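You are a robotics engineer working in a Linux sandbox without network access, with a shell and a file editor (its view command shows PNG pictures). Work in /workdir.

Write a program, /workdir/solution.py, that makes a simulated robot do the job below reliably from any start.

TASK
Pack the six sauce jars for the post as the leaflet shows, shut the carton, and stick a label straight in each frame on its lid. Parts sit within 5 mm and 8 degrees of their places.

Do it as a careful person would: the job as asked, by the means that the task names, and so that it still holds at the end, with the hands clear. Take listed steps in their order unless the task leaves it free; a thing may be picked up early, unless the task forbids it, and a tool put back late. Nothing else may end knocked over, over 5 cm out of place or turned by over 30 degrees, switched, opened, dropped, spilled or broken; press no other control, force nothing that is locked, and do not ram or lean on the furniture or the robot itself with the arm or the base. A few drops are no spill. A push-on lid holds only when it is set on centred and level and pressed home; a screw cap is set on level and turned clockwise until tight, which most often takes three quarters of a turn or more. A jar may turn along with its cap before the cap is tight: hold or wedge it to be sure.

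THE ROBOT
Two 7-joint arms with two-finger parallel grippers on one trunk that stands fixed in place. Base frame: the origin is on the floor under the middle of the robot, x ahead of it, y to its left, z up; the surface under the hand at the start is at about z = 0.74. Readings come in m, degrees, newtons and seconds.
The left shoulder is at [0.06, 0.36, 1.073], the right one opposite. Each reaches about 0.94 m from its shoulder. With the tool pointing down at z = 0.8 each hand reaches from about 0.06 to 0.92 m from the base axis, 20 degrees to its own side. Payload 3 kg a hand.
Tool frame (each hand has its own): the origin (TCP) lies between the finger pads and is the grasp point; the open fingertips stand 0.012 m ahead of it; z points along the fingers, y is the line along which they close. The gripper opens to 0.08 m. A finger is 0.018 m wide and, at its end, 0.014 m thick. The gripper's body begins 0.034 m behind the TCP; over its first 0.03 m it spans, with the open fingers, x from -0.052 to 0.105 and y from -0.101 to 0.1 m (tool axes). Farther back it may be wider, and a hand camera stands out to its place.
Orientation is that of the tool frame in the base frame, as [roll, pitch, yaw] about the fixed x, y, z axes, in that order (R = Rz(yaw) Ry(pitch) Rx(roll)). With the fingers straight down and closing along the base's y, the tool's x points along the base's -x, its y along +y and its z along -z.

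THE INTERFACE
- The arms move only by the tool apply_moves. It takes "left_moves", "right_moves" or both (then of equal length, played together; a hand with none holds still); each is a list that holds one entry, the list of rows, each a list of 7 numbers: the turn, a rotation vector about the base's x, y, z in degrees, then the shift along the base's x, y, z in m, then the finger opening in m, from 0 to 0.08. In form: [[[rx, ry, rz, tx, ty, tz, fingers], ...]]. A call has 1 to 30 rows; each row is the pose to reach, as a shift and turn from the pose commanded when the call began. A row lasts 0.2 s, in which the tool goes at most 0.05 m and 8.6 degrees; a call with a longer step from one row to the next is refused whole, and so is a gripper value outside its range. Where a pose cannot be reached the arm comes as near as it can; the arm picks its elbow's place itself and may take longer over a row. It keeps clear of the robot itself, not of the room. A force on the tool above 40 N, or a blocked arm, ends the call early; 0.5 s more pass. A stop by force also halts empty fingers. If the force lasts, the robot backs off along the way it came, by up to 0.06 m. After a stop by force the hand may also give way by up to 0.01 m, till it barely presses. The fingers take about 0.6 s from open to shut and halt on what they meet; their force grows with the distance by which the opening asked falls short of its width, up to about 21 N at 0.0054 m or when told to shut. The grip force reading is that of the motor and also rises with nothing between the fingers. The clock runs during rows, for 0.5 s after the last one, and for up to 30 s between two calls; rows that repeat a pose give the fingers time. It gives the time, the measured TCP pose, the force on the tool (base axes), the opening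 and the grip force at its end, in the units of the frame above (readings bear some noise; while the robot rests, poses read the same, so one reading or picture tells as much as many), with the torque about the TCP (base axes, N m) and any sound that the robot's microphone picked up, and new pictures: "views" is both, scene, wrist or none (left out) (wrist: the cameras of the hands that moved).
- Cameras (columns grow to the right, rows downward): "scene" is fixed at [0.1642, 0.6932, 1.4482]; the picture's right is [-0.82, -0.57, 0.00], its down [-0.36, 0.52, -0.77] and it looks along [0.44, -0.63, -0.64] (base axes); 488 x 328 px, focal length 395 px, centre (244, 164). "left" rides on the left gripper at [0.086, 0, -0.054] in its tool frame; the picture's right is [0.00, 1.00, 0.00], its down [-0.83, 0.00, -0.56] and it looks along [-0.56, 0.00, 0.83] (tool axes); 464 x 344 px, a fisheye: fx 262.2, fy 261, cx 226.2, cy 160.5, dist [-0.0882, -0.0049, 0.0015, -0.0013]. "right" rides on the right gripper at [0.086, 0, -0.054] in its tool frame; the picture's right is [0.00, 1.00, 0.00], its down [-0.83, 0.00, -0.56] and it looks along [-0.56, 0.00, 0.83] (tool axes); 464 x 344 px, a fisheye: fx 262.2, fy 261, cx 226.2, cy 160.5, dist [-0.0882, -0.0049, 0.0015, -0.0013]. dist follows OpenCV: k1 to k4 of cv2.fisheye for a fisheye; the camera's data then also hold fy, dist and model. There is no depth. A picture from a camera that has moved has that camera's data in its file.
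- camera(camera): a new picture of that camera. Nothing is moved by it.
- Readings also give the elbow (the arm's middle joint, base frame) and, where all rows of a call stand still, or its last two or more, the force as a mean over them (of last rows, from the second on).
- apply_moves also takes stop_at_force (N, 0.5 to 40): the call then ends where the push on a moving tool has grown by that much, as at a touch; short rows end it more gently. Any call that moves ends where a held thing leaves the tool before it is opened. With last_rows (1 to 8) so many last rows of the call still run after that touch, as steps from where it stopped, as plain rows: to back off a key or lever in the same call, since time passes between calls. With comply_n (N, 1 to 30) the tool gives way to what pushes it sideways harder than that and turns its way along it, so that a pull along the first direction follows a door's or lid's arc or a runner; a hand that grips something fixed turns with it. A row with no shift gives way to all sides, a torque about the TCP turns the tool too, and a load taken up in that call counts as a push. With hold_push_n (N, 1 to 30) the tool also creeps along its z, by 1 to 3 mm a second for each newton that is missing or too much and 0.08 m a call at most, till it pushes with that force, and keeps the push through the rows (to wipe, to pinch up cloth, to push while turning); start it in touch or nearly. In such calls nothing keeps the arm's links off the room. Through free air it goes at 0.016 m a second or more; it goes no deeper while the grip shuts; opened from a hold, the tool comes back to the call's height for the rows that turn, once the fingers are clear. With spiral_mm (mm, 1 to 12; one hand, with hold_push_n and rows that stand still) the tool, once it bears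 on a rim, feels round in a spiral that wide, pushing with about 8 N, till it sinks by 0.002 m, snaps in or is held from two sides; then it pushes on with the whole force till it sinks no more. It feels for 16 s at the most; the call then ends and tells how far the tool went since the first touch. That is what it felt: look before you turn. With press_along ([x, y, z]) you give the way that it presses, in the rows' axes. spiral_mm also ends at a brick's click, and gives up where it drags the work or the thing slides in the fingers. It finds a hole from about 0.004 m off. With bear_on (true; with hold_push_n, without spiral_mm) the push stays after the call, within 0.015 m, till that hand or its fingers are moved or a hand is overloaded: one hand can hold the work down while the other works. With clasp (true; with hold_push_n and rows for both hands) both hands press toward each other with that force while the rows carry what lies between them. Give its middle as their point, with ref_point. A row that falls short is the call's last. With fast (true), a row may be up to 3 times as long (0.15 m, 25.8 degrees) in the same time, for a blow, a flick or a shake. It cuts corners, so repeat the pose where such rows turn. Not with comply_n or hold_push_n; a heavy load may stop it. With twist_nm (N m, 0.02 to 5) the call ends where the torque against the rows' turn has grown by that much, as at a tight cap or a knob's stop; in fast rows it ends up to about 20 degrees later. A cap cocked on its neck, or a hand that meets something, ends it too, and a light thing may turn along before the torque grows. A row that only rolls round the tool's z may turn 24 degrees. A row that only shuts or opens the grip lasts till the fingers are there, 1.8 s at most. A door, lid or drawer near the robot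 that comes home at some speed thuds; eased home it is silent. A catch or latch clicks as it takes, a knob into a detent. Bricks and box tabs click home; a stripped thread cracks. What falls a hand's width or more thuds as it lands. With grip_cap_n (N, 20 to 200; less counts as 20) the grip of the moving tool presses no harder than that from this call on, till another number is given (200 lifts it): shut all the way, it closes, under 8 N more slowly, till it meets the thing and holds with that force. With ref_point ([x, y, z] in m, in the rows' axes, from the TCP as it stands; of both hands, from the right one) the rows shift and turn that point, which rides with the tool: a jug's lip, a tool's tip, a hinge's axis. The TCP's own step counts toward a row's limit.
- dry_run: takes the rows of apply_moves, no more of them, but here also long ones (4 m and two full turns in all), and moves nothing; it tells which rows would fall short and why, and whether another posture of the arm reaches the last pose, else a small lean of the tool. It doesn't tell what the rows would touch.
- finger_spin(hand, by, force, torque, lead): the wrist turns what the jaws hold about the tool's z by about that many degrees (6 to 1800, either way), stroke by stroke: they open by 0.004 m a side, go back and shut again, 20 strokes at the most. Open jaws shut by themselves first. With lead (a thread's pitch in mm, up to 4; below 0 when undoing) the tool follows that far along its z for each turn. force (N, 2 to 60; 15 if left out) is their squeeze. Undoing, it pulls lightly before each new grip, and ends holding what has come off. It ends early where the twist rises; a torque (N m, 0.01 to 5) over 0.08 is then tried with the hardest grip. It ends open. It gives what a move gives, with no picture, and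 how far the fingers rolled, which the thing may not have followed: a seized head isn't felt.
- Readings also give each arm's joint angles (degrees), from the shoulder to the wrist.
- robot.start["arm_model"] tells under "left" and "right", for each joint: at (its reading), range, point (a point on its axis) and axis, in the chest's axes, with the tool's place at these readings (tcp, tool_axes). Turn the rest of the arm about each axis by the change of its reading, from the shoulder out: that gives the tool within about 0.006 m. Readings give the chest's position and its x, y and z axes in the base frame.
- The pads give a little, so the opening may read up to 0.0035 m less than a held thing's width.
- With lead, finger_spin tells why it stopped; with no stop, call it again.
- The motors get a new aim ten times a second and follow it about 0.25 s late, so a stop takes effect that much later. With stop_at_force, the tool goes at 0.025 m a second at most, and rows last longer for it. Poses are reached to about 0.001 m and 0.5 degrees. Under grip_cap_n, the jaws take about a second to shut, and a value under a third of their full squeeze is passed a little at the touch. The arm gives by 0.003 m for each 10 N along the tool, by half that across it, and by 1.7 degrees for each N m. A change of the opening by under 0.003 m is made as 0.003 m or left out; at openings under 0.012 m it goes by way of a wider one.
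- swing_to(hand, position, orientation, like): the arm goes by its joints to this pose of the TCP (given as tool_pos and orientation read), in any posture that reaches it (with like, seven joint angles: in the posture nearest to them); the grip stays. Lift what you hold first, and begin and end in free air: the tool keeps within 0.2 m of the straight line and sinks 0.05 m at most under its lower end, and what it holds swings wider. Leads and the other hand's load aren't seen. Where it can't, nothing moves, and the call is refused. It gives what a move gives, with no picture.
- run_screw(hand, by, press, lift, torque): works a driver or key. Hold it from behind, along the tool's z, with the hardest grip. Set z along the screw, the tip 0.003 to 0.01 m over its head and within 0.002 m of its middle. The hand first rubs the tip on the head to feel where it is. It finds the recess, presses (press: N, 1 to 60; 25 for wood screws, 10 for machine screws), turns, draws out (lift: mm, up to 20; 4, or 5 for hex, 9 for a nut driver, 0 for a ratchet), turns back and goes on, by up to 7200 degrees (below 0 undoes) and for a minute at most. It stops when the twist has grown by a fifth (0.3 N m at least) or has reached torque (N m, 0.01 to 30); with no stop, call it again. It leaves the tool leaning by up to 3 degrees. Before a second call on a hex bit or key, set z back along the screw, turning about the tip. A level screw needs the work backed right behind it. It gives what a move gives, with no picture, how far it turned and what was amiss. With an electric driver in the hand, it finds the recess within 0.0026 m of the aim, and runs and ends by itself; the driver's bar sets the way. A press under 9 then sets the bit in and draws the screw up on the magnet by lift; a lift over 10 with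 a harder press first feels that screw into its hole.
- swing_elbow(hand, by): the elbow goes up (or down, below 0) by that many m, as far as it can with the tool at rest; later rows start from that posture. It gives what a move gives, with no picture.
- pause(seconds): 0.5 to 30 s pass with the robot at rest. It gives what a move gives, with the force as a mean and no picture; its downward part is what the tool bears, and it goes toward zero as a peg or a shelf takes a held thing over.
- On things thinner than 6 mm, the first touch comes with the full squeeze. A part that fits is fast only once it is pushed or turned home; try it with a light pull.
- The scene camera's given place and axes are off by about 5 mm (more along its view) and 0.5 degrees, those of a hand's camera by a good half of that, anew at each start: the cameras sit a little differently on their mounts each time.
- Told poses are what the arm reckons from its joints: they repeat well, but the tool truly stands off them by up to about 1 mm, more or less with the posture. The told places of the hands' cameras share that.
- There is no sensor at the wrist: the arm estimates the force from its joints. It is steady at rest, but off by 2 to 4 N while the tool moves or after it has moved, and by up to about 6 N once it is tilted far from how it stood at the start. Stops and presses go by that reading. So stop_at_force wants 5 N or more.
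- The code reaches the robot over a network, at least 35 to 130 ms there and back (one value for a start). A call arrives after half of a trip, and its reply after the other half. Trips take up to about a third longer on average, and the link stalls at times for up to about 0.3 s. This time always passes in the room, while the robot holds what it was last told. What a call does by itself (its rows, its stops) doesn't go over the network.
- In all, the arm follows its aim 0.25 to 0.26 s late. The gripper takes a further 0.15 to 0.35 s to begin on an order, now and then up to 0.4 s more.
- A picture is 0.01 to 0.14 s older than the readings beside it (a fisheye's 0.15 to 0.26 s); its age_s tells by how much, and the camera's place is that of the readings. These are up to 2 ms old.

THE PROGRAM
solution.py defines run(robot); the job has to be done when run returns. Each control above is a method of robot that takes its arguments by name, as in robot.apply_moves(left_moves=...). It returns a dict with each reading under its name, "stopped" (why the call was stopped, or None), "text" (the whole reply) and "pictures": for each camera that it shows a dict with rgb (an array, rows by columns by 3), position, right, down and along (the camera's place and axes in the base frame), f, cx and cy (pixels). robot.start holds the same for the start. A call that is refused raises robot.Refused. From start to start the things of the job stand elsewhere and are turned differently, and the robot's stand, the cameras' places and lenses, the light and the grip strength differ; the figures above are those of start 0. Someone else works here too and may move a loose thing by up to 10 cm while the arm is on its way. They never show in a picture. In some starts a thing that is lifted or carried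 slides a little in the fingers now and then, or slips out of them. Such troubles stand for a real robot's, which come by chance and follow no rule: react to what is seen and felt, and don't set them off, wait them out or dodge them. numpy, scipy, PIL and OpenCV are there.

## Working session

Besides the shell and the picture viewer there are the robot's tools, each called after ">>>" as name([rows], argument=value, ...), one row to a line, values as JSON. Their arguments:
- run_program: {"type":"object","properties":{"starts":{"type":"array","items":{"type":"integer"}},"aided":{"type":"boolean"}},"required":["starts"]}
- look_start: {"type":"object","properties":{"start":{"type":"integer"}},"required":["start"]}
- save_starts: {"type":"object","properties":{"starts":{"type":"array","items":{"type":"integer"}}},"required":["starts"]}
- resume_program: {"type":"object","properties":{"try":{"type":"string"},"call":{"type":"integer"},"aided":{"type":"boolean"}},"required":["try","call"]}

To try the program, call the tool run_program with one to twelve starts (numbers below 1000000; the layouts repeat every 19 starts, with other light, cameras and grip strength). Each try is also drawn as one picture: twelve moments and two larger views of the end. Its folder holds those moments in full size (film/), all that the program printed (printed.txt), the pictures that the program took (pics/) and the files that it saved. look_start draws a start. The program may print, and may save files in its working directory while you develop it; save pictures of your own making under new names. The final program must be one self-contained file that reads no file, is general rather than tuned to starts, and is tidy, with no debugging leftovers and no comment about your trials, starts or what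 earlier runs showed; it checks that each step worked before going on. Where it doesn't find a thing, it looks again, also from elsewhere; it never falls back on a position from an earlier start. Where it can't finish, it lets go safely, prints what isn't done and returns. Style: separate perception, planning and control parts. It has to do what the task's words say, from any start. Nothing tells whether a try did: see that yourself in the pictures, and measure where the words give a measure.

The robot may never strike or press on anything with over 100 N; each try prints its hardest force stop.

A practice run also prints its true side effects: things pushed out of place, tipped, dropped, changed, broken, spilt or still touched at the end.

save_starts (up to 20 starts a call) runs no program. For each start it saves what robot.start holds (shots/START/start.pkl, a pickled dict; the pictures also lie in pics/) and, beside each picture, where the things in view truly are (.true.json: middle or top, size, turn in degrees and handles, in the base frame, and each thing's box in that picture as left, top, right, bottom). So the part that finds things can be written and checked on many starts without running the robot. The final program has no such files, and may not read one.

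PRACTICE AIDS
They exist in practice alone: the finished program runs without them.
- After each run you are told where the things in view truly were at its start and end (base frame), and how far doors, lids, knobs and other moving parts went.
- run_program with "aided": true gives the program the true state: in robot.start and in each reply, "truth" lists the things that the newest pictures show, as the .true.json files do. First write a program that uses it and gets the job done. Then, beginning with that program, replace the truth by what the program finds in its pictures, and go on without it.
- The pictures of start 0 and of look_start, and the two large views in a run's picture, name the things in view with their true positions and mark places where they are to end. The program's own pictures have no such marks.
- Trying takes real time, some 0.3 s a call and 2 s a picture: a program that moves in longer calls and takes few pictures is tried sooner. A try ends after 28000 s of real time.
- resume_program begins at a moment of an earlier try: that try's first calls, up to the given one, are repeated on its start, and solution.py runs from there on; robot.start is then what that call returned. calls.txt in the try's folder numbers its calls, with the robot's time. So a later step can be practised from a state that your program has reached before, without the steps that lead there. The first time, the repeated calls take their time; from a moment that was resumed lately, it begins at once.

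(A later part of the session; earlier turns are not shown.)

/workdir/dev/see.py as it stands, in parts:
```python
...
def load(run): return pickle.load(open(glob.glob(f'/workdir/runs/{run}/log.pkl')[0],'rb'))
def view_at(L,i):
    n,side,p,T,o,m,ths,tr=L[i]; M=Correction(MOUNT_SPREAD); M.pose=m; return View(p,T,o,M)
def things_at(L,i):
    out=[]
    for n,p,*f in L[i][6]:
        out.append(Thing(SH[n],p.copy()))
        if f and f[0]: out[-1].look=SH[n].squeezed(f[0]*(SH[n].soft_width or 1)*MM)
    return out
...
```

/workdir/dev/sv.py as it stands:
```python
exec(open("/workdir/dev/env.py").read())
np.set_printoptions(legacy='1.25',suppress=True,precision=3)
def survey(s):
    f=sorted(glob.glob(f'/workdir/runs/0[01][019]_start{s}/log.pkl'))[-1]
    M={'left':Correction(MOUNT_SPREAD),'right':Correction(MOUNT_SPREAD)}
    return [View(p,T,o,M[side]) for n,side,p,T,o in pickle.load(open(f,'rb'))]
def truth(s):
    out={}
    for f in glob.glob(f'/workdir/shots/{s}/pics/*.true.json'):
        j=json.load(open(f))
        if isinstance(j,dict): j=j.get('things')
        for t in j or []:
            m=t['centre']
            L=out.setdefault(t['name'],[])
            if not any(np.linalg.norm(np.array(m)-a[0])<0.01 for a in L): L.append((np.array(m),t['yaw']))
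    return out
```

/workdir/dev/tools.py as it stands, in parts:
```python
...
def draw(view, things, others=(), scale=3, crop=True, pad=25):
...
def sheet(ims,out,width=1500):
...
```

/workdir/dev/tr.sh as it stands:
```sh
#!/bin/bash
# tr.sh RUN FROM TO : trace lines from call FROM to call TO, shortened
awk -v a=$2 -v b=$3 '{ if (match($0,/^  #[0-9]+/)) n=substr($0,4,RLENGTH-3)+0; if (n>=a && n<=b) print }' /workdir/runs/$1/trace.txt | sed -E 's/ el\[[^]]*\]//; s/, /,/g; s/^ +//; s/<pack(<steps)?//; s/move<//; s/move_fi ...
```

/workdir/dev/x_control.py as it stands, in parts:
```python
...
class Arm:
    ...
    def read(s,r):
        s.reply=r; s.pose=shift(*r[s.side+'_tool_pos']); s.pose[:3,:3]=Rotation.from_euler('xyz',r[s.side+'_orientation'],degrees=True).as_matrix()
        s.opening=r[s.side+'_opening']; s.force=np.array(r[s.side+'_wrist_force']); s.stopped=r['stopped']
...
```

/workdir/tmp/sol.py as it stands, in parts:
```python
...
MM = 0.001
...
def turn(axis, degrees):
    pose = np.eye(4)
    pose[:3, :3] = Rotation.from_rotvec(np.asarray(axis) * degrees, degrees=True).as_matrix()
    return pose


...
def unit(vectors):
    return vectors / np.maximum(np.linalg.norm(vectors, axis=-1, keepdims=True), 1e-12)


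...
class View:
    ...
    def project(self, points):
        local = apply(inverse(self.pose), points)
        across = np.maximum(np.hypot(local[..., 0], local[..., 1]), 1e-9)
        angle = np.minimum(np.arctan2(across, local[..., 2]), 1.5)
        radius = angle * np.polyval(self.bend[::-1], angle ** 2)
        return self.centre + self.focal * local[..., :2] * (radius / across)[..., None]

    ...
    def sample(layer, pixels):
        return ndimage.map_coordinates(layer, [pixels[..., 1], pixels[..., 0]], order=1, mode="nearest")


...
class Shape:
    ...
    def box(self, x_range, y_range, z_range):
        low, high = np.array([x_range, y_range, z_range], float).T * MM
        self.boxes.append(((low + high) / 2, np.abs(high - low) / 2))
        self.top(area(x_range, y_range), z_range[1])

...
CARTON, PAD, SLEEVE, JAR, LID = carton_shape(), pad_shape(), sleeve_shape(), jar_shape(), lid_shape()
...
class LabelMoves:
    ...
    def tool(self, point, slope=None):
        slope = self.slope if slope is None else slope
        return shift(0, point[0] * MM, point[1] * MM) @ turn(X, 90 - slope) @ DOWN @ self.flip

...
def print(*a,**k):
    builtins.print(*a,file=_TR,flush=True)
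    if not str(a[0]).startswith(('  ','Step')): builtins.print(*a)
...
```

View /workdir/tmp/a.png

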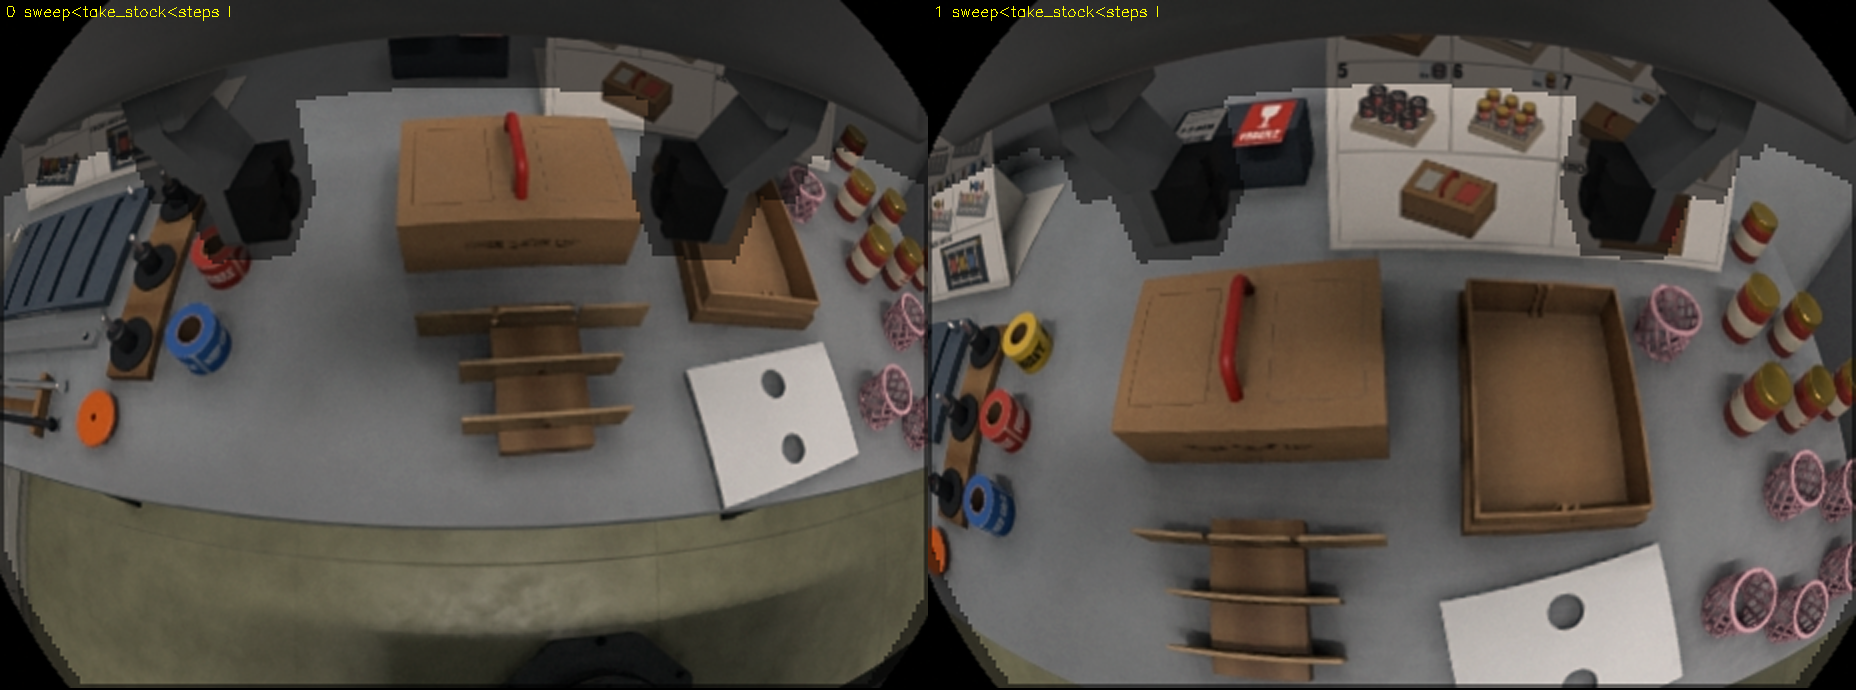

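```bash
cd /workdir; cat > tmp/q.py <<'EOF'
exec(open('dev/see.py').read())
L=load('016_start1')
for i in (0,114,117,131):
    print(i,[t['name'] for t in L[i][7] or []])
print(L[131][7][:3])
EOF
python3 tmp/q.py; cat runs/016_start1/printed.txt | head; ls runs/016_start1/pics | head -5; ls shots/1/pics
```

```text
0 ['jar carton', 'foam pad', 'long divider', 'short divider', 'short divider', 'net sleeve', 'sauce jar', 'net sleeve', 'sauce jar', 'net sleeve', 'sauce jar', 'net sleeve', 'sauce jar', 'net sleeve', 'sauce jar', 'net sleeve']
114 ['jar carton', 'foam pad', 'long divider', 'short divider', 'short divider', 'net sleeve', 'sauce jar', 'net sleeve', 'sauce jar', 'net sleeve', 'sauce jar', 'net sleeve', 'sauce jar', 'net sleeve', 'sauce jar', 'net sleeve']
117 ['jar carton', 'foam pad', 'long divider', 'short divider', 'short divider', 'net sleeve', 'sauce jar', 'net sleeve', 'sauce jar', 'net sleeve', 'sauce jar', 'net sleeve', 'sauce jar', 'net sleeve', 'sauce jar', 'net sleeve']
131 ['jar carton', 'foam pad', 'long divider', 'short divider', 'short divider', 'net sleeve', 'sauce jar', 'net sleeve', 'sauce jar', 'net sleeve', 'sauce jar', 'net sleeve', 'sauce jar', 'net sleeve', 'sauce jar', 'net sleeve']
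[{'name': 'jar carton', 'centre': [0.662, -0.011, 0.763], 'size': [0.2, 0.138, 0.046], 'yaw': -1.0, 'tilt': 0, 'foot_top_z': [0.74, 0.786]}, {'name': 'foam pad', 'centre': [0.662, -0.011, 0.749], 'size': [0.172, 0.12, 0.01], 'yaw': 179.0, 'tilt': 0, 'foot_top_z': [0.744, 0.754]}, {'name': 'long divider', 'centre': [0.662, -0.011, 0.771], 'size': [0.184, 0.003, 0.034], 'yaw': -1.0, 'tilt': 0, 'foot_top_z': [0.754, 0.788]}]
Trying again: the net sleeve is no longer under the hand.
Trying again: the sauce jar does not sit in its place.
The parcel is packed, shut and labelled.
cpu 122.86420458
000_left.json
000_left.png
000_right.json
000_right.png
000_scene.json
000_left.json
000_left.png
000_left.true.json
000_right.json
000_right.png
000_right.true.json
000_scene.json
000_scene.png
000_scene.true.json
```

>>> look_start(start=1)

```text
t: 0.0
left_tool_pos: [0.6262, 0.219, 1.0569]
left_orientation: [180.0, 0.0, -180.0]
left_wrist_force: [0.0, 0.0, 0.0]
left_wrist_torque: [0.0, 0.0, 0.0]
left_opening: 0.0802
left_gripper_force: 0.0
left_joint angles: [8.1, 6.8, 6.1, 112.1, -0.8, 61.1, 14.6]
left_elbow: [0.1769, 0.3351, 1.377]
right_tool_pos: [0.5648, -0.2894, 1.0603]
right_orientation: [180.0, 0.0, 180.0]
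right_wrist_force: [0.0, 0.0, 0.0]
right_wrist_torque: [0.0, 0.0, 0.0]
right_opening: 0.0802
right_gripper_force: 0.0
right_joint angles: [4.8, -5.7, 3.1, 126.9, 0.4, 58.8, 7.7]
right_elbow: [0.11, -0.3509, 1.3959]
chest position: [-0.0001, 0.0001, 1.0731]
chest axes: [[1.0, 0.0, 0.0], [0.0, 1.0, 0.0], [0.0, 0.0, 1.0]]
pictures: runs/017_start1/pics/000_scene.png, runs/017_start1/pics/000_right.png, runs/017_start1/pics/000_left.png
```

```bash
cd /workdir; python3 - <<'EOF'
import cv2,numpy as np
a=[cv2.imread(f'runs/017_start1/pics/000_{n}.png') for n in ('scene','left')]
print([x.shape for x in a])
a=[cv2.resize(x,None,fx=950/x.shape[1],fy=950/x.shape[1],interpolation=cv2.INTER_CUBIC) for x in a]
H=max(x.shape[0] for x in a)
cv2.imwrite('tmp/a.png',np.hstack([np.pad(x,((0,H-x.shape[0]),(0,0),(0,0))) for x in a]))
EOF
```

```text
[(328, 488, 3), (344, 464, 3)]
```

View /workdir/tmp/a.png

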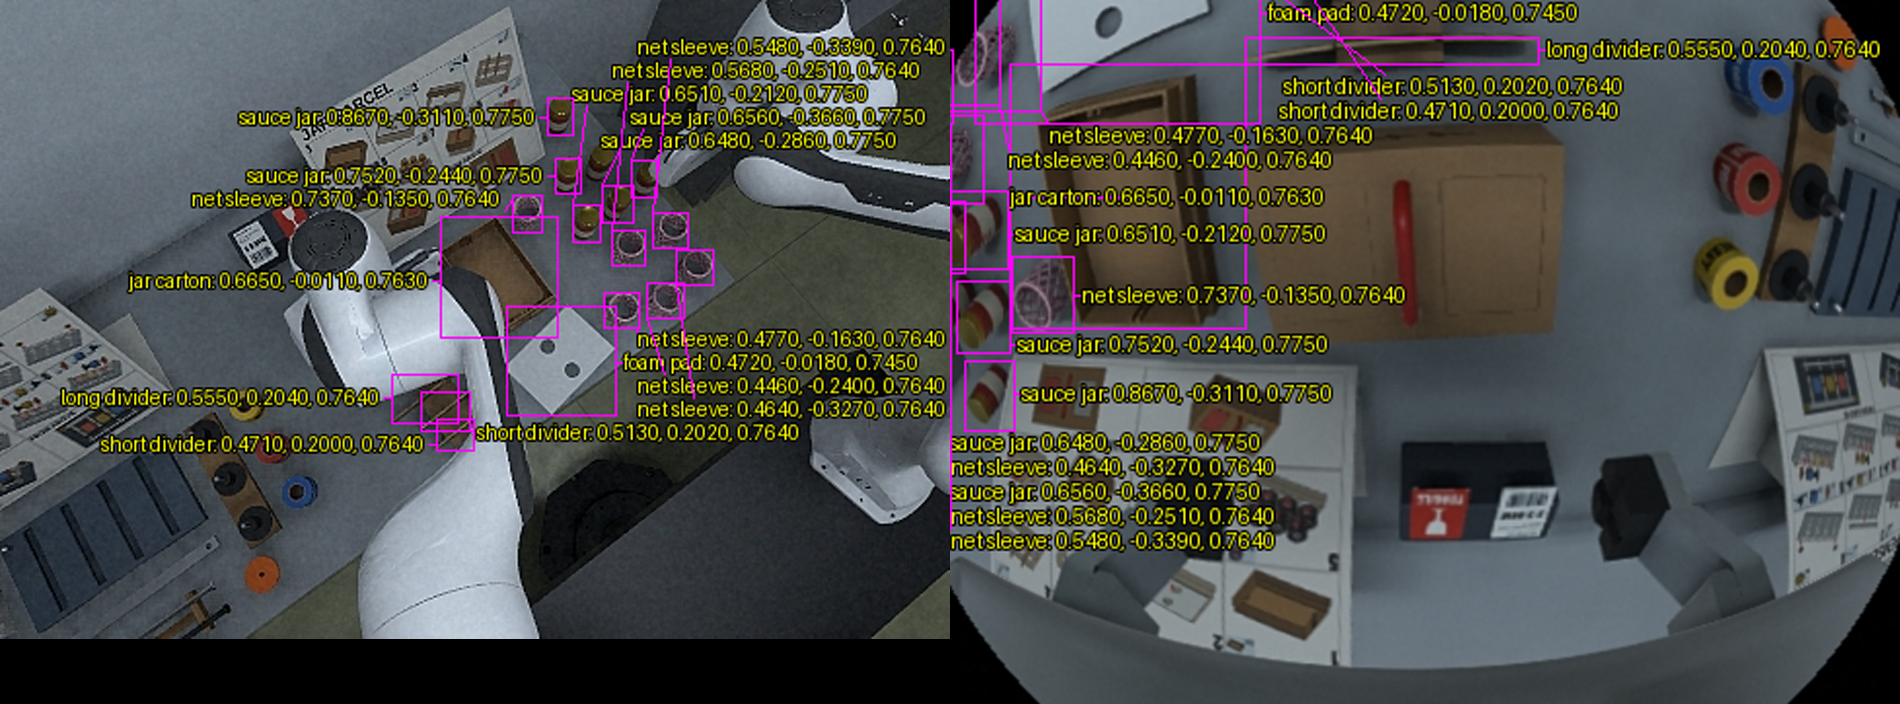

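```bash
cd /workdir; grep -n "STATE\|Trying" runs/016_start2/trace.txt | tail -4; dev/tr.sh 016_start2 124 165 230
```

```text
203:  STATE after call 111: pack net sleeve
236:  STATE after call 128: pack net sleeve
267:  STATE after call 144: pack net sleeve
292:Trying again: the net sleeve slipped out of the fingers.
#124 PIC 48 l views<locate_under<aim
confirm carton -> True sup 1.00/99 [712.7 91.8 740.0 | 0 0 -93.1] moved [0.3 0.2 0 | 0 0 0] TRUE-est [0.3,1.2,0] yaw 0.1
fit_pair sleeve -> True sup 0.62/47 [747.8 153.3 793.6 | -0.2 -0.1 -3.2] moved [0.2 0 -0.2 | -0.1 0.1 0] TRUE-est [1.3,0.6,-0.6] yaw 0.0
fit_pair carton -> True sup 1.00/98 [712.7 92.0 740.0 | 0 0 -93.1] TRUE-est [0.3,1.0,0] yaw 0.1
misfit sleeve aim<insert aside 0.2 high -0.4 lean 0.2 [0.2 0.1 -0.4 | -0.2 -0.1 -0.1]
#125 t263.4 l insert n23 [749.6 153.4 803.4 | 180 0.2 176.8] e[0.6,0,1.3] F[0.2,0.4,3.7] op0.0472 gf2.5 
#126 t264.8 l set_fingers<let_go n2 [749.2 153.6 802.2 | 180 0.2 176.8] e[0,0.2,-0.3] F[0.9,0.1,0.6] op0.0601 gf0.1 
#127 t267.4 l insert n10 [748.9 153.6 862.2 | 180 0.2 176.8] e[-0.3,0.1,-0.2] F[0.9,-0.9,-1.5] op0.0601 gf0.0 
#128 PIC 49 l views<insert
fit_pair sleeve -> True sup 0.87/60 [748.7 152.9 754.7 | 0.2 -0.1 -3.1] moved [1.1 -0.2 0.7 | 0.2 -0.1 0] TRUE-est [0.4,1.2,-0.7] yaw 0.0
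fit_pair carton -> True sup 0.98/124 [712.6 91.8 740.0 | 0 0 -93.1] TRUE-est [0.4,1.2,0] yaw 0.1
misfit sleeve insert<g aside 1.1 high 0.7 lean 0.2 [1.1 0 0.7 | 0.2 -0.1 0.1]
STATE after call 128: pack sleeve
#129 t273.1 l travel<approach n13 [446.3 -28.9 864.6 | 180 0 120.1] e[-0.1,-0.1,-0.4] F[1.9,0.8,0.4] op0.0682 gf0.1 
#130 PIC 50 l locate<approach<pick
confirm sleeve -> True sup 0.82/67 [446.9 -28.2 740.0 | 0 0.0 0] moved [0.5 0.7 0 | 0 0.0 0] TRUE-est [0.1,1.2,0] yaw 0.0
#131 t277.6 l approach<pick n6 [446.6 -28.1 817.6 | 180 0 120.1] e[-0.3,0.1,-0.4] F[1.6,-0.1,1.5] op0.0682 gf0.0 
#132 PIC 51 l pick<g
confirm sleeve -> True sup 0.75/67 [446.8 -27.9 740.0 | 0 0.0 -60.0] moved [-0.2 0.1 0 | 0 0.0 0] TRUE-est [0.2,0.9,0] yaw 0.0
confirm sleeve -> True sup 0.82/134 [446.9 -28.0 740.0 | 0 0.0 -60.0] moved [0.1 0 0 | 0 0.0 0] TRUE-est [0.1,1.0,0] yaw 0.0
#133 t280.1 l pick n9 [446.7 -28.4 790.0 | 180 0 120.1] e[-0.2,-0.4,0] F[0.9,0,0.5] op0.0682 gf0.1 
#134 t281.6 l set_fingers<pick n2 [446.8 -28.3 790.5 | 180 0 120.1] e[0,-0.1,0.5] F[0.9,0.1,1.3] op0.0481 gf2.5 ['stopped in row 2 (left hand): the held thing left the tool; the commanded pose is now the measured one']
#135 t282.4 l set_fingers<pick n2 [446.8 -28.4 790.5 | 180 0 120.1] e[0,-0.2,0.5] F[0.8,0.2,1.1] op0.0479 gf1.8 ['stopped in row 2 (left hand): the held thing left the tool; the commanded pose is now the measured one']
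#136 t284.4 l pick n7 [446.4 -28.0 810.7 | 180 0 120.1] e[-0.4,0.4,0.2] F[0.8,0.8,-1.1] op0.0479 gf2.1 
#137 t288.9 l travel<carry n19 [684.4 156.4 868.3 | 180 0.1 176.7] e[-0.2,0,0.3] F[0.2,-1.0,-0.3] op0.0479 gf1.0 
#138 PIC 52 l views<locate_under<aim
confirm carton -> True sup 0.96/114 [712.4 92.2 740.0 | 0 0 -93.1] moved [-0.4 -0.2 0 | 0 0 0.1] TRUE-est [0.6,0.8,0] yaw 0.1
fit_pair sleeve -> True sup 0.66/47 [683.1 156.2 818.4 | -0.1 0.1 -3.3] moved [-1.4 -0.2 0.1 | 0 0.2 0] TRUE-est [0.8,0.8,-0.4] yaw 0.0
fit_pair carton -> True sup 0.96/114 [712.5 92.3 740.0 | 0 0 -93.1] TRUE-est [0.5,0.7,0] yaw 0.1
misfit sleeve aim<insert aside 1.5 high 24.4 lean 0.2 [-1.3 -0.8 24.4 | -0.1 0.1 -0.2]
#139 t292.1 l aim<insert n8 [685.5 157.2 844.0 | 180 0.1 176.7] e[-0.1,0.2,0.1] F[0.8,1.2,1.2] op0.0479 gf1.8 
#140 PIC 53 l views<locate_under<aim
confirm carton -> True sup 0.97/109 [712.5 92.5 740.0 | 0 0 -93.2] moved [-0.2 0 0.0 | 0 0 -0.1] TRUE-est [0.5,0.5,0] yaw 0.2
fit_pair sleeve -> True sup 0.74/47 [684.0 157.0 794.1 | -0.1 0 -3.3] moved [-0.2 0 0 | 0 -0.1 0] TRUE-est [1.0,0.9,-1.1] yaw 0.0
fit_pair carton -> True sup 0.97/109 [712.5 92.7 740.0 | 0 0 -93.2] TRUE-est [0.5,0.3,0] yaw 0.2
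misfit sleeve aim<insert aside 0.6 high 0.1 lean 0.1 [-0.5 -0.3 0.1 | -0.1 0 -0.1]
#141 t298.3 l insert n23 [686.3 157.2 803.1 | 180 0.1 176.7] e[0.3,-0.2,0.7] F[0.6,1.0,3.0] op0.0481 gf2.1 
#142 t299.5 l set_fingers<let_go n2 [686.2 157.3 801.9 | 180 0.1 177.2] e[0.1,0,-0.7] F[1.2,0.9,2.2] op0.0599 gf0.0 
#143 t302.0 l insert n10 [685.7 157.5 862.1 | 180 0.1 177.2] e[-0.4,0.2,-0.3] F[0.9,-0.4,-0.7] op0.0599 gf0.0 
#144 PIC 54 l views<insert
fit_pair sleeve -> True sup 0.85/62 [684.8 156.6 754.7 | -0.2 0.1 -3.2] moved [0.3 -0.7 0.7 | -0.2 0.1 0] TRUE-est [0.1,1.4,-0.7] yaw 0.0
fit_pair carton -> True sup 0.95/132 [712.6 92.3 740.0 | 0 0 -93.1] TRUE-est [0.4,0.7,0] yaw 0.1
misfit sleeve insert<g aside 0.5 high 0.7 lean 0.2 [0.3 -0.4 0.7 | -0.2 0.1 -0.1]
STATE after call 144: pack sleeve
#145 t307.8 l travel<approach n13 [512.5 -158.2 864.3 | 180 -0.1 135.1] e[0,-0.2,-0.7] F[1.4,1.1,0.2] op0.068 gf0.1 
#146 PIC 55 l locate<approach<pick
confirm sleeve -> True sup 0.84/67 [511.7 -157.1 740.0 | 0 0.0 0] moved [-0.8 0.9 0 | 0 0 0.0] TRUE-est [0.3,1.1,0] yaw 0.0
confirm jar -> False sup 0.00/0 [689.6 -164.6 740.0 | 0 0 0] moved [0 0.0 0 | 0 0.0 0] TRUE-est [-0.6,-0.4,0] yaw 0.0
#147 t311.4 l approach<pick n6 [511.6 -156.9 818.1 | 180 -0.1 135.2] e[-0.1,0.2,0.1] F[2.2,-1.2,0.6] op0.068 gf0.1 
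#148 PIC 56 l pick<g
confirm sleeve -> True sup 0.79/67 [511.5 -156.7 740.0 | 0 0 -45.0] moved [-0.4 0.1 0 | 0 0 0.0] TRUE-est [0.5,0.7,0] yaw 0.0
confirm sleeve -> True sup 0.82/134 [511.6 -156.9 740.0 | 0 0 -45.0] moved [0.2 0 0 | 0 0 0.0] TRUE-est [0.4,0.9,0] yaw 0.0
#149 t314.0 l pick n9 [511.8 -156.5 790.4 | 180 -0.1 135.2] e[0.2,0.4,0.4] F[2.4,-0.1,0.9] op0.068 gf0.1 
#150 t315.4 l set_fingers<pick n2 [511.8 -156.5 790.8 | 180 -0.1 134.7] e[0.1,0.3,0.7] F[1.7,0.4,1.9] op0.0488 gf3.6 
#151 t317.3 l pick n7 [511.5 -156.8 810.3 | 180 -0.1 134.7] e[-0.2,-0.1,0] F[1.4,0.1,-1.9] op0.049 gf4.0 
#152 t322.5 l travel<carry n22 [744.5 91.0 867.9 | 180 -0.2 87.1] e[0.4,0.3,-0.1] F[1.4,0.6,0.1] op0.0482 gf1.4 
#153 PIC 57 l views<locate_under<aim
confirm carton -> True sup 0.89/81 [712.0 91.9 740.0 | 0 0 -93.3] moved [0.5 -0.6 0 | 0 0 -0.2] TRUE-est [1.0,1.1,0] yaw 0.3
fit_pair sleeve -> True sup 0.63/49 [744.5 91.8 813.4 | 0.1 0.1 -92.9] moved [-0.6 -0.1 -4.5 | 0 -0.1 0] TRUE-est [0.5,-0.8,-1.4] yaw 0.0
fit_pair carton -> True sup 0.89/82 [712.0 91.9 740.0 | 0 0 -93.3] TRUE-est [1.0,1.1,0] yaw 0.3
misfit sleeve aim<insert aside 2.0 high 19.4 lean 0.1 [-1.8 0.9 19.4 | 0.1 0.1 0.4]
#154 t325.2 l aim<insert n6 [743.4 89.2 848.5 | 180 0.2 86.7] e[-0.1,-0.1,0] F[0.7,1.0,1.2] op0.0484 gf1.6 
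#155 PIC 58 l views<locate_under<aim
confirm carton -> True sup 0.91/78 [711.9 91.8 740.0 | 0 0 -93.2] moved [0.1 -0.2 0 | 0 0 0.1] TRUE-est [1.1,1.2,0] yaw 0.2
fit_pair sleeve -> True sup 0.73/51 [743.0 89.3 792.3 | -0.5 -0.5 -93.3] moved [0.4 0 -1.7 | -0.1 -0.2 0] TRUE-est [-0.2,0.5,-0.3] yaw 0.0
fit_pair carton -> True sup 0.91/78 [712.0 91.8 740.0 | 0 0 -93.2] TRUE-est [1.0,1.2,0] yaw 0.2
misfit sleeve aim<insert aside 0.9 high -1.7 lean 0.7 [0.8 -0.4 -1.7 | -0.5 -0.5 -0.1]
#156 t330.8 l insert n22 [744.0 89.9 814.0 | 180 -0.1 86.7] e[0.6,0.4,5.3] F[-0.3,1.4,-0.2] op0.0481 gf0.0 ['stopped in row 20 (left hand): the held thing left the tool; the commanded pose is now the measured one']
Trying again: the sleeve slipped out of the fingers.
#157 t332.2 l set_fingers<back_off n2 [744.0 89.8 814.2 | 180 -0.1 86.7] e[0,-0.1,0.2] F[-0.2,1.3,0.2] op0.0619 gf0.0 
#158 t335.3 l back_off n13 [743.4 89.5 864.9 | 180 -0.1 86.7] e[-0.6,-0.3,-0.1] F[0.4,0.1,-0.1] op0.0619 gf0.0 
Not done: the sleeves and what follows,as no hand can bring the net sleeve to its place.
#159 t338.5 r back_off<withdraw n5 [419.9 -460.3 1050.5 | 180 0 -179.8] e[0.2,0.2,0.1] F[0.4,-0.6,0.9] op0.0799 gf0.0 
#160 t339.9 l back_off<withdraw n4 [743.6 89.6 874.4 | 180 -0.1 86.7] e[0.2,0.1,-0.5] F[0.4,1.2,-1.0] op0.0619 gf0.1 
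#161 t344.9 l travel<rest n22 [419.9 499.7 1039.7 | 180 -0.1 180.0] e[-0.1,-0.3,-0.3] F[0.8,0.3,1.0] op0.0799 gf0.0 
cpu 55.169753378
```

```bash
cd /workdir; for r in 1 7 13; do echo == $r; grep -A1 "fit_pair sauce" runs/016_start$r/trace.txt | grep -v "^--" | sed -E 's/fit_pair //; s/sauce //; s/net //; s/ moved .*TRUE/ T/; s/ yaw 0.0//; s/, /,/g; s/\] TRUE/] T/' | paste - - | sed -E 's/ +/ /g; s/ \| [-0-9. ]*\] T-est( \[[^]]*\])$/]\1/' | cut -c1-200; done
```

```text
== 1
 jar -> True sup 0.56/34 [723.5 -39.3 818.5 | -0.2 1.0 -45.2] T-est [0.0,-1.3,-0.5]	 sleeve -> True sup 0.83/36 [724.2 -40.8 754.0] [0.8,-1.2,0.0]
 jar -> True sup 0.68/34 [723.7 -40.4 808.2 | 0.1 0.7 -45.7] T-est [0.1,-0.3,-0.2]	 sleeve -> True sup 0.74/34 [724.2 -40.8 754.0] [0.8,-1.2,0.0]
 jar -> True sup 0.85/53 [724.2 -40.8 753.2 | -0.2 0.8 -45.5] T-est [-0.6,-0.9,0.8]	 sleeve -> True sup 0.58/36 [724.2 -40.8 754.0] [0.8,-1.2,0.0]
 jar -> True sup 0.71/34 [723.9 21.6 840.7 | -0.2 0.6 44.8] T-est [-0.1,-0.9,-0.7]	 sleeve -> True sup 0.90/40 [723.9 21.5 754.0] [1.1,0.5,0.0]
 jar -> True sup 0.71/34 [723.7 21.2 807.6 | -0.0 0.3 44.8] T-est [0.2,-0.4,0.4]	 sleeve -> True sup 0.75/32 [723.5 21.6 754.0] [1.5,0.4,0.0]
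 jar -> True sup 0.89/53 [723.7 22.4 753.1 | 0.3 1.0 44.8] T-est [0.7,-1.7,0.9]	 sleeve -> True sup 0.76/37 [723.5 21.6 754.0] [1.5,0.4,0.0]
 jar -> True sup 0.71/34 [660.7 -40.3 840.2 | 0.1 1.1 -0.4] T-est [0.6,-0.6,-0.2]	 sleeve -> True sup 0.93/40 [661.6 -40.5 754.0] [1.4,-0.5,0.0]
 jar -> True sup 0.71/34 [661.5 -40.5 807.6 | 0.2 0.6 -0.4] T-est [0.1,-0.4,0.4]	 sleeve -> True sup 0.74/38 [661.8 -40.4 754.0] [1.2,-0.6,0.0]
 jar -> True sup 0.79/53 [661.8 -40.2 753.8 | -0.0 1.0 -0.4] T-est [0.6,-0.8,0.2]	 sleeve -> True sup 0.56/36 [661.8 -40.4 754.0] [1.2,-0.6,0.0]
 jar -> True sup 0.68/34 [661.0 22.9 839.5 | 0.3 0.8 -45.4] T-est [1.8,-63.4,-85.5]	 sleeve -> True sup 0.85/39 [661.6 21.3 754.0] [0.4,-0.3,0.0]
 jar -> True sup 0.79/34 [661.0 22.1 807.6 | -0.1 0.3 -45.4] T-est [1.8,-63.0,-53.6]	 sleeve -> True sup 0.80/35 [661.5 21.9 754.0] [0.5,-0.9,0.0]
 jar -> False sup 0.77/53 [661.3 21.8 753.8 | -0.3 1.1 -45.3] T-est [1.1,-62.4,0.2]	 sleeve -> False sup 0.51/35 [661.5 21.9 754.0] [0.5,-0.9,0.0]
 jar -> True sup 0.59/32 [662.5 19.5 840.2 | 0.1 -0.5 -45.1] T-est [0.8,-60.7,-86.2]	 sleeve -> True sup 0.75/40 [662.0 20.0 754.0] [-0.0,1.0,0.0]
 jar -> True sup 0.56/32 [662.2 19.9 807.7 | -0.1 0.2 -45.1] T-est [0.7,-60.8,-53.7]	 sleeve -> True sup 0.79/34 [662.1 20.1 754.0] [-0.1,0.9,0.0]
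 jar -> True sup 0.81/53 [661.8 19.8 753.7 | -0.6 0.9 -45.2] T-est [0.5,-60.6,0.3]	 sleeve -> True sup 0.69/35 [662.1 20.1 754.0] [-0.1,0.9,0.0]
 jar -> True sup 0.56/34 [599.2 -42.1 839.7 | 0.0 1.1 44.6] T-est [0.3,-1.3,0.3]	 sleeve -> True sup 0.82/40 [598.6 -40.2 754.0] [1.4,-0.8,0.0]
 jar -> True sup 0.59/34 [598.6 -40.6 808.7 | -0.2 -0.4 44.6] T-est [0.7,-0.3,-0.7]	 sleeve -> True sup 0.72/36 [598.8 -40.2 754.0] [1.2,-0.8,0.0]
 jar -> True sup 0.77/53 [599.0 -39.9 753.9 | 0.2 1.5 44.6] T-est [0.3,-0.6,0.1]	 sleeve -> True sup 0.58/38 [598.8 -40.2 754.0] [1.2,-0.8,0.0]
 jar -> True sup 0.66/35 [597.9 24.6 839.4 | 0.3 0.1 -45.6] T-est [1.2,-1.4,-0.4]	 sleeve -> True sup 0.87/45 [598.3 23.3 754.0] [0.7,-1.3,0.0]
 jar -> True sup 0.69/35 [598.1 23.7 807.4 | -0.1 0.1 -45.6] T-est [0.8,-1.7,-0.4]	 sleeve -> True sup 0.84/32 [598.3 23.1 754.0] [0.7,-1.1,0.0]
 jar -> True sup 0.83/53 [598.7 22.3 753.7 | -0.2 0.5 -45.5] T-est [0.0,-1.2,0.3]	 sleeve -> True sup 0.75/32 [598.3 23.1 754.0] [0.7,-1.1,0.0]
== 7
 jar -> True sup 0.74/34 [588.1 217.2 818.8 | -0.1 0.4 51.8] T-est [0.8,0.6,-0.8]	 sleeve -> True sup 0.82/39 [587.8 216.5 754.0] [1.2,-0.5,-0.0]
 jar -> True sup 0.76/34 [587.2 216.3 808.1 | 0.2 0.1 51.7] T-est [0.6,0.7,-0.1]	 sleeve -> True sup 0.56/34 [587.6 216.3 754.0] [1.4,-0.3,-0.0]
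 jar -> False sup 0.85/53 [587.8 216.9 753.3 | 0.2 0.8 51.8] T-est [0.8,-0.2,0.7]	 sleeve -> False sup 0.47/36 [587.6 216.3 754.0] [1.4,-0.3,-0.0]
 jar -> True sup 0.74/34 [587.6 216.4 819.6 | 0.1 -0.7 51.8] T-est [0.7,-0.0,-0.6]	 sleeve -> True sup 0.79/38 [587.5 216.7 754.0] [1.5,-0.7,-0.0]
 jar -> True sup 0.76/34 [587.6 216.8 807.4 | 0.1 0.1 51.8] T-est [0.3,0.2,-0.4]	 sleeve -> True sup 0.76/33 [587.6 216.4 754.0] [1.4,-0.4,-0.0]
 jar -> True sup 0.87/53 [587.3 216.9 753.2 | 0.4 0.7 51.8] T-est [0.3,-0.1,0.8]	 sleeve -> True sup 0.57/35 [587.6 216.4 754.0] [1.4,-0.4,-0.0]
 jar -> True sup 0.85/34 [525.1 206.5 840.7 | 0.3 0.2 52.4] T-est [-0.4,0.5,-0.7]	 sleeve -> True sup 0.80/41 [526.0 207.3 754.0] [-0.0,0.7,-0.0]
 jar -> True sup 0.74/34 [526.2 207.4 807.7 | 0.1 -0.1 51.9] T-est [-0.2,0.6,-0.7]	 sleeve -> True sup 0.79/34 [526.1 207.6 754.0] [-0.1,0.4,-0.0]
 jar -> True sup 0.85/53 [526.3 208.0 753.5 | -0.1 0.3 52.2] T-est [-0.4,0.8,0.5]	 sleeve -> True sup 0.72/36 [526.1 207.6 754.0] [-0.1,0.4,-0.0]
 jar -> False sup 0.50/34 [597.0 153.4 840.3 | -0.2 -0.3 96.6] T-est [0.1,-0.2,-0.3]	 sleeve -> False sup 0.79/42 [596.2 153.4 754.0] [-0.2,0.6,-0.0]
 jar -> True sup 0.56/34 [596.5 153.7 840.2 | -0.1 0.5 97.1] T-est [-0.4,0.0,0.8]	 sleeve -> True sup 0.74/42 [596.3 153.3 754.0] [-0.3,0.7,-0.0]
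 jar -> False sup 0.53/34 [596.2 153.0 807.8 | -0.1 0.0 97.1] T-est [-0.2,-0.0,0.2]	 sleeve -> False sup 0.75/36 [595.9 153.1 754.0] [0.1,0.9,-0.0]
 jar -> True sup 0.56/34 [596.0 153.0 839.4 | -0.1 0.2 97.1] T-est [0.1,-0.1,0.6]	 sleeve -> True sup 0.76/42 [596.2 153.1 754.0] [-0.2,0.9,-0.0]
 jar -> True sup 0.65/34 [595.9 153.8 806.9 | -0.0 0.5 97.1] T-est [0.2,-1.1,2.1]	 sleeve -> True sup 0.67/36 [596.1 153.3 754.0] [-0.1,0.7,-0.0]
 jar -> False sup 0.79/53 [595.8 153.1 753.1 | 0.5 -0.1 97.1] T-est [-0.1,-0.1,0.9]	 sleeve -> False sup 0.53/36 [596.1 153.3 754.0] [-0.1,-0.3,-0.0]
 jar -> True sup 0.79/34 [595.9 155.0 840.4 | -0.2 0.6 -83.4] T-est [-0.0,0.3,0.6]	 sleeve -> True sup 0.90/41 [595.7 154.0 754.0] [0.3,-1.0,-0.0]
 jar -> True sup 0.85/34 [595.9 153.9 807.2 | -0.2 -0.1 -83.3] T-est [-0.0,0.0,0.8]	 sleeve -> True sup 0.75/36 [595.9 153.8 754.0] [0.1,-0.8,-0.0]
 jar -> True sup 0.85/53 [596.1 154.0 753.2 | -0.4 0.3 -83.0] T-est [0.6,0.2,0.8]	 sleeve -> True sup 0.71/35 [595.9 153.8 754.0] [0.1,-0.8,-0.0]
 jar -> True sup 0.88/34 [532.8 145.8 840.6 | 0.0 0.3 51.7] T-est [0.0,1.1,-0.6]	 sleeve -> True sup 0.82/38 [533.8 146.0 754.0] [0.2,1.0,-0.0]
 jar -> True sup 0.82/34 [533.8 146.2 807.8 | 0.0 0.4 52.2] T-est [0.1,0.6,-0.8]	 sleeve -> True sup 0.71/35 [533.6 146.2 754.0] [0.4,0.8,-0.0]
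 jar -> True sup 0.81/53 [533.8 147.0 753.8 | 0.1 0.7 52.1] T-est [-0.1,0.7,0.2]	 sleeve -> True sup 0.63/35 [533.6 146.2 754.0] [0.4,0.8,-0.0]
 jar -> True sup 0.79/34 [603.0 88.7 839.8 | -0.0 1.0 52.0] T-est [-6.3,64.9,-85.8]	 sleeve -> True sup 0.72/39 [604.0 90.3 754.0] [-0.0,0.7,-0.0]
 jar -> True sup 0.82/34 [603.5 90.8 807.3 | 0.1 0.5 52.0] T-est [-6.7,63.0,-53.3]	 sleeve -> True sup 0.70/37 [603.9 90.2 754.0] [0.1,0.8,-0.0]
 jar -> True sup 0.85/53 [603.8 90.9 753.2 | 0.7 0.7 52.0] T-est [-7.4,63.0,0.8]	 sleeve -> True sup 0.74/39 [603.9 90.2 754.0] [0.1,0.8,-0.0]
 jar -> True sup 0.85/34 [540.5 81.1 840.0 | 0.1 0.2 52.3] T-est [0.4,0.8,0.0]	 sleeve -> True sup 0.86/37 [541.6 81.5 754.0] [-0.6,0.5,-0.0]
 jar -> True sup 0.79/34 [541.5 81.2 808.0 | 0.1 0.3 52.3] T-est [0.4,0.7,-0.0]	 sleeve -> True sup 0.86/35 [541.7 81.4 754.0] [-0.7,0.6,-0.0]
 jar -> True sup 0.89/53 [541.9 81.9 753.6 | 0.2 0.7 52.2] T-est [-0.3,0.9,0.4]	 sleeve -> True sup 0.69/35 [541.7 81.4 754.0] [-0.7,0.6,-0.0]
== 13
 jar -> True sup 0.79/34 [661.8 111.8 817.8 | 0.1 0.9 40.9] T-est [-1.3,-0.1,0.3]	 sleeve -> True sup 0.78/37 [661.6 112.0 754.0] [-0.6,-1.0,0.0]
 jar -> True sup 0.82/34 [661.6 112.2 807.6 | 0.0 0.2 40.9] T-est [-0.7,-0.3,0.4]	 sleeve -> True sup 0.71/35 [661.6 112.1 754.0] [-0.6,-1.1,0.0]
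 jar -> True sup 0.83/53 [662.5 112.9 752.7 | -0.1 0.7 40.9] T-est [-1.8,-1.3,1.3]	 sleeve -> True sup 0.73/37 [661.6 112.1 754.0] [-0.6,-1.1,0.0]
 jar -> True sup 0.79/33 [599.5 115.8 840.8 | -0.2 0.3 40.8] T-est [-0.5,-1.0,-0.8]	 sleeve -> True sup 0.88/41 [599.1 116.5 754.0] [-0.1,-1.5,0.0]
 jar -> True sup 0.91/34 [599.2 116.1 807.5 | -0.1 0.5 40.8] T-est [-0.4,-0.4,-0.5]	 sleeve -> True sup 0.73/37 [599.2 116.2 754.0] [-0.2,-1.2,0.0]
 jar -> True sup 0.87/53 [599.6 116.7 753.2 | -0.2 0.6 41.0] T-est [-0.8,-1.0,0.8]	 sleeve -> True sup 0.67/39 [599.2 116.2 754.0] [-0.2,-1.2,0.0]
 jar -> False sup 0.41/34 [657.9 49.7 840.2 | -0.2 -0.3 86.0] T-est [-0.7,-0.5,-2.2]	 sleeve -> False sup 0.75/40 [657.4 49.7 754.0] [-0.4,-0.7,0.0]
 jar -> False sup 0.36/33 [657.4 49.4 839.9 | -0.1 -0.1 86.4] T-est [-0.4,-0.3,-1.9]	 sleeve -> False sup 0.80/40 [657.5 49.7 754.0] [-0.5,-0.7,0.0]
 jar -> False sup 0.36/33 [657.7 49.4 840.0 | -0.1 -0.1 85.9] T-est [-0.7,-0.3,-2.0]	 sleeve -> False sup 0.75/40 [657.8 49.6 754.0] [-0.8,-0.6,0.0]
 jar -> False sup 0.41/32 [657.6 49.4 840.3 | -0.1 -0.1 85.9] T-est [-0.6,-0.3,-2.3]	 sleeve -> False sup 0.80/40 [657.8 49.7 754.0] [-0.8,-0.7,0.0]
 jar -> False sup 0.41/32 [657.7 50.1 840.2 | -0.1 -0.1 85.9] T-est [-0.7,-1.0,-2.2]	 sleeve -> False sup 0.85/40 [657.7 49.5 754.0] [-0.7,-0.5,0.0]
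```

```bash
cd /workdir; grep "PIC" runs/016_start13/trace.txt | tail -12 | cut -c1-50; cat > tmp/q.py <<'EOF'
exec(open('dev/see.py').read())
def crop(run,i,nxt=1,box=(130,120,330,300),sc=4):
    L=load(run); v=view_at(L,i); ths=things_at(L,min(i+nxt,len(L)-1))
    im=draw(v,[t for t in ths if t.shape in (JAR,SLEEVE)],ths,scale=sc,crop=False)[::-1,::-1]
    return im[box[1]*sc:box[3]*sc,box[0]*sc:box[2]*sc][::-1,::-1].copy()
L=load('016_start13'); n=len(L)
sheet([crop('016_start13',n-1,0,(130,90,330,290),3),crop('016_start13',n-9,1,(130,90,330,290),3),crop('016_start13',n-8,1,(130,60,330,260),3)],'tmp/a.png',1900)
EOF
python3 tmp/q.py
```

```text
  #221 PIC 79 r locate<approach<pick
  #223 PIC 80 r pick<pack<g
  #228 PIC 81 r views<locate_under<aim
  #230 PIC 82 r views<locate_under<aim
  #234 PIC 83 r views<insert<pack
  #236 PIC 84 r locate<approach<pick
  #238 PIC 85 r pick<pack<g
  #243 PIC 86 r views<locate_under<aim
  #246 PIC 87 r views<locate_under<aim
  #249 PIC 88 r views<locate_under<aim
  #252 PIC 89 r views<locate_under<aim
  #255 PIC 90 r views<locate_under<aim
```

View /workdir/tmp/a.png

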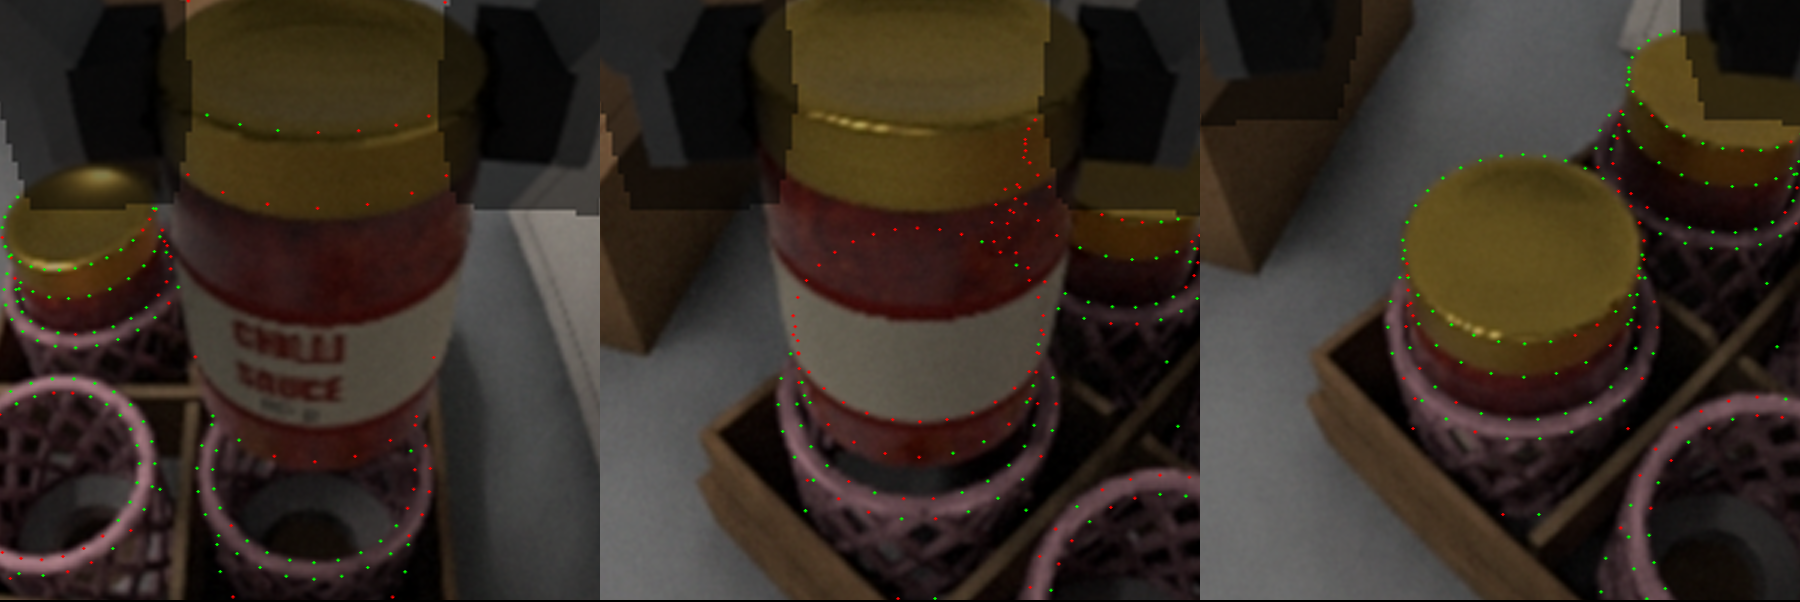

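```bash
cd /workdir; cat > tmp/q.py <<'EOF'
exec(open('dev/see.py').read())
rows=[]
for run in ('016_start13','016_start7','016_start1'):
  L=load(run)
  for i,e in enumerate(L):
    if e[0].startswith('pick') or 'aim' in e[0]:
        v=view_at(L,i); js=[t for t in e[7] if t['name']=='sauce jar']
        t=min(js,key=lambda t:np.linalg.norm(np.array(t['centre'])-v.tool[:3,3])); c=np.array(t['centre'])
        if np.linalg.norm((c-v.tool[:3,3])[:2])>0.004: continue
        d=v.eye-c; d[2]=0; d=unit(d); zs=np.arange(-3,73,0.1)
        c[:2]=v.tool[:2,3]
        prof=[]
        for a in (-25,-10,10,25):
            dd=turn(Z,a)[:3,:3]@d
            px=v.project(c+dd*0.022+np.outer(zs-35,Z)*MM)
            prof.append(np.stack([v.sample(v.rgb[...,k],px) for k in range(3)],-1))
        p=np.median(prof,0); red=p[:,0]-p[:,1]; g=np.gradient(ndimage.gaussian_filter1d(p[:,1],5)); gr=np.gradient(ndimage.gaussian_filter1d(red,5))
        f=lambda arr,lo,hi:zs[(zs>lo)&(zs<hi)][np.argmax(arr[(zs>lo)&(zs<hi)])]
        print(run[4:],i,e[0][:6],'tcp %.1f'%((v.tool[2,3]-c[2])/MM+35),'bottom %.1f label %.1f %.1f cap %.1f'%(f(gr,-3,7),f(g,7,25),f(-g,30,50),f(g,50,65)))
EOF
python3 tmp/q.py | awk 'NR%2==0'
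```

```text
start13 76 views< tcp 64.7 bottom 1.4 label 15.5 40.3 cap 59.5
start13 80 pick<p tcp 93.2 bottom 3.4 label 15.3 39.8 cap 59.5
start13 82 views< tcp 65.4 bottom 1.5 label 15.7 40.1 cap 59.6
start13 86 views< tcp 67.2 bottom 1.5 label 16.5 40.7 cap 59.8
start13 88 views< tcp 67.0 bottom 1.4 label 16.6 41.0 cap 59.9
start13 90 views< tcp 67.2 bottom 3.2 label 16.4 40.8 cap 59.9
start7 76 views< tcp 65.0 bottom 3.7 label 18.3 41.9 cap 61.0
start7 80 pick<p tcp 91.6 bottom 3.8 label 18.0 44.4 cap 60.7
start7 82 views< tcp 64.4 bottom 2.4 label 16.8 40.6 cap 59.8
start7 86 views< tcp 65.5 bottom 1.5 label 15.5 40.1 cap 59.6
start7 90 pick<p tcp 92.8 bottom 3.0 label 15.6 40.0 cap 60.1
start7 92 views< tcp 64.6 bottom 1.7 label 15.9 39.8 cap 59.1
start7 94 views< tcp 64.8 bottom 2.4 label 16.6 40.2 cap 59.4
start7 98 pick<p tcp 92.5 bottom 6.9 label 8.7 43.8 cap 59.3
start7 100 views< tcp 63.6 bottom -0.4 label 14.5 38.6 cap 58.1
start7 104 views< tcp 65.1 bottom 0.9 label 15.4 39.9 cap 59.4
start7 113 pick<p tcp 92.8 bottom 2.9 label 16.6 41.0 cap 60.7
start7 115 views< tcp 64.6 bottom 0.7 label 15.1 39.8 cap 59.2
start1 81 views< tcp 65.0 bottom -0.9 label 14.4 39.1 cap 58.9
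start1 85 pick<p tcp 92.4 bottom 1.1 label 15.4 39.7 cap 59.3
start1 87 views< tcp 64.3 bottom 2.6 label 16.1 40.2 cap 59.3
start1 91 views< tcp 65.4 bottom 1.5 label 16.2 40.7 cap 60.0
start1 105 pick<p tcp 93.0 bottom 0.3 label 15.4 39.5 cap 59.4
start1 107 views< tcp 65.2 bottom 4.8 label 17.7 40.8 cap 59.3
start1 111 views< tcp 67.1 bottom 0.7 label 15.8 40.5 cap 59.2
```

```bash
cd /workdir; python3 dev/see.py 016_start1 2 122+ 123 124 128
```

```text
(no output)
```

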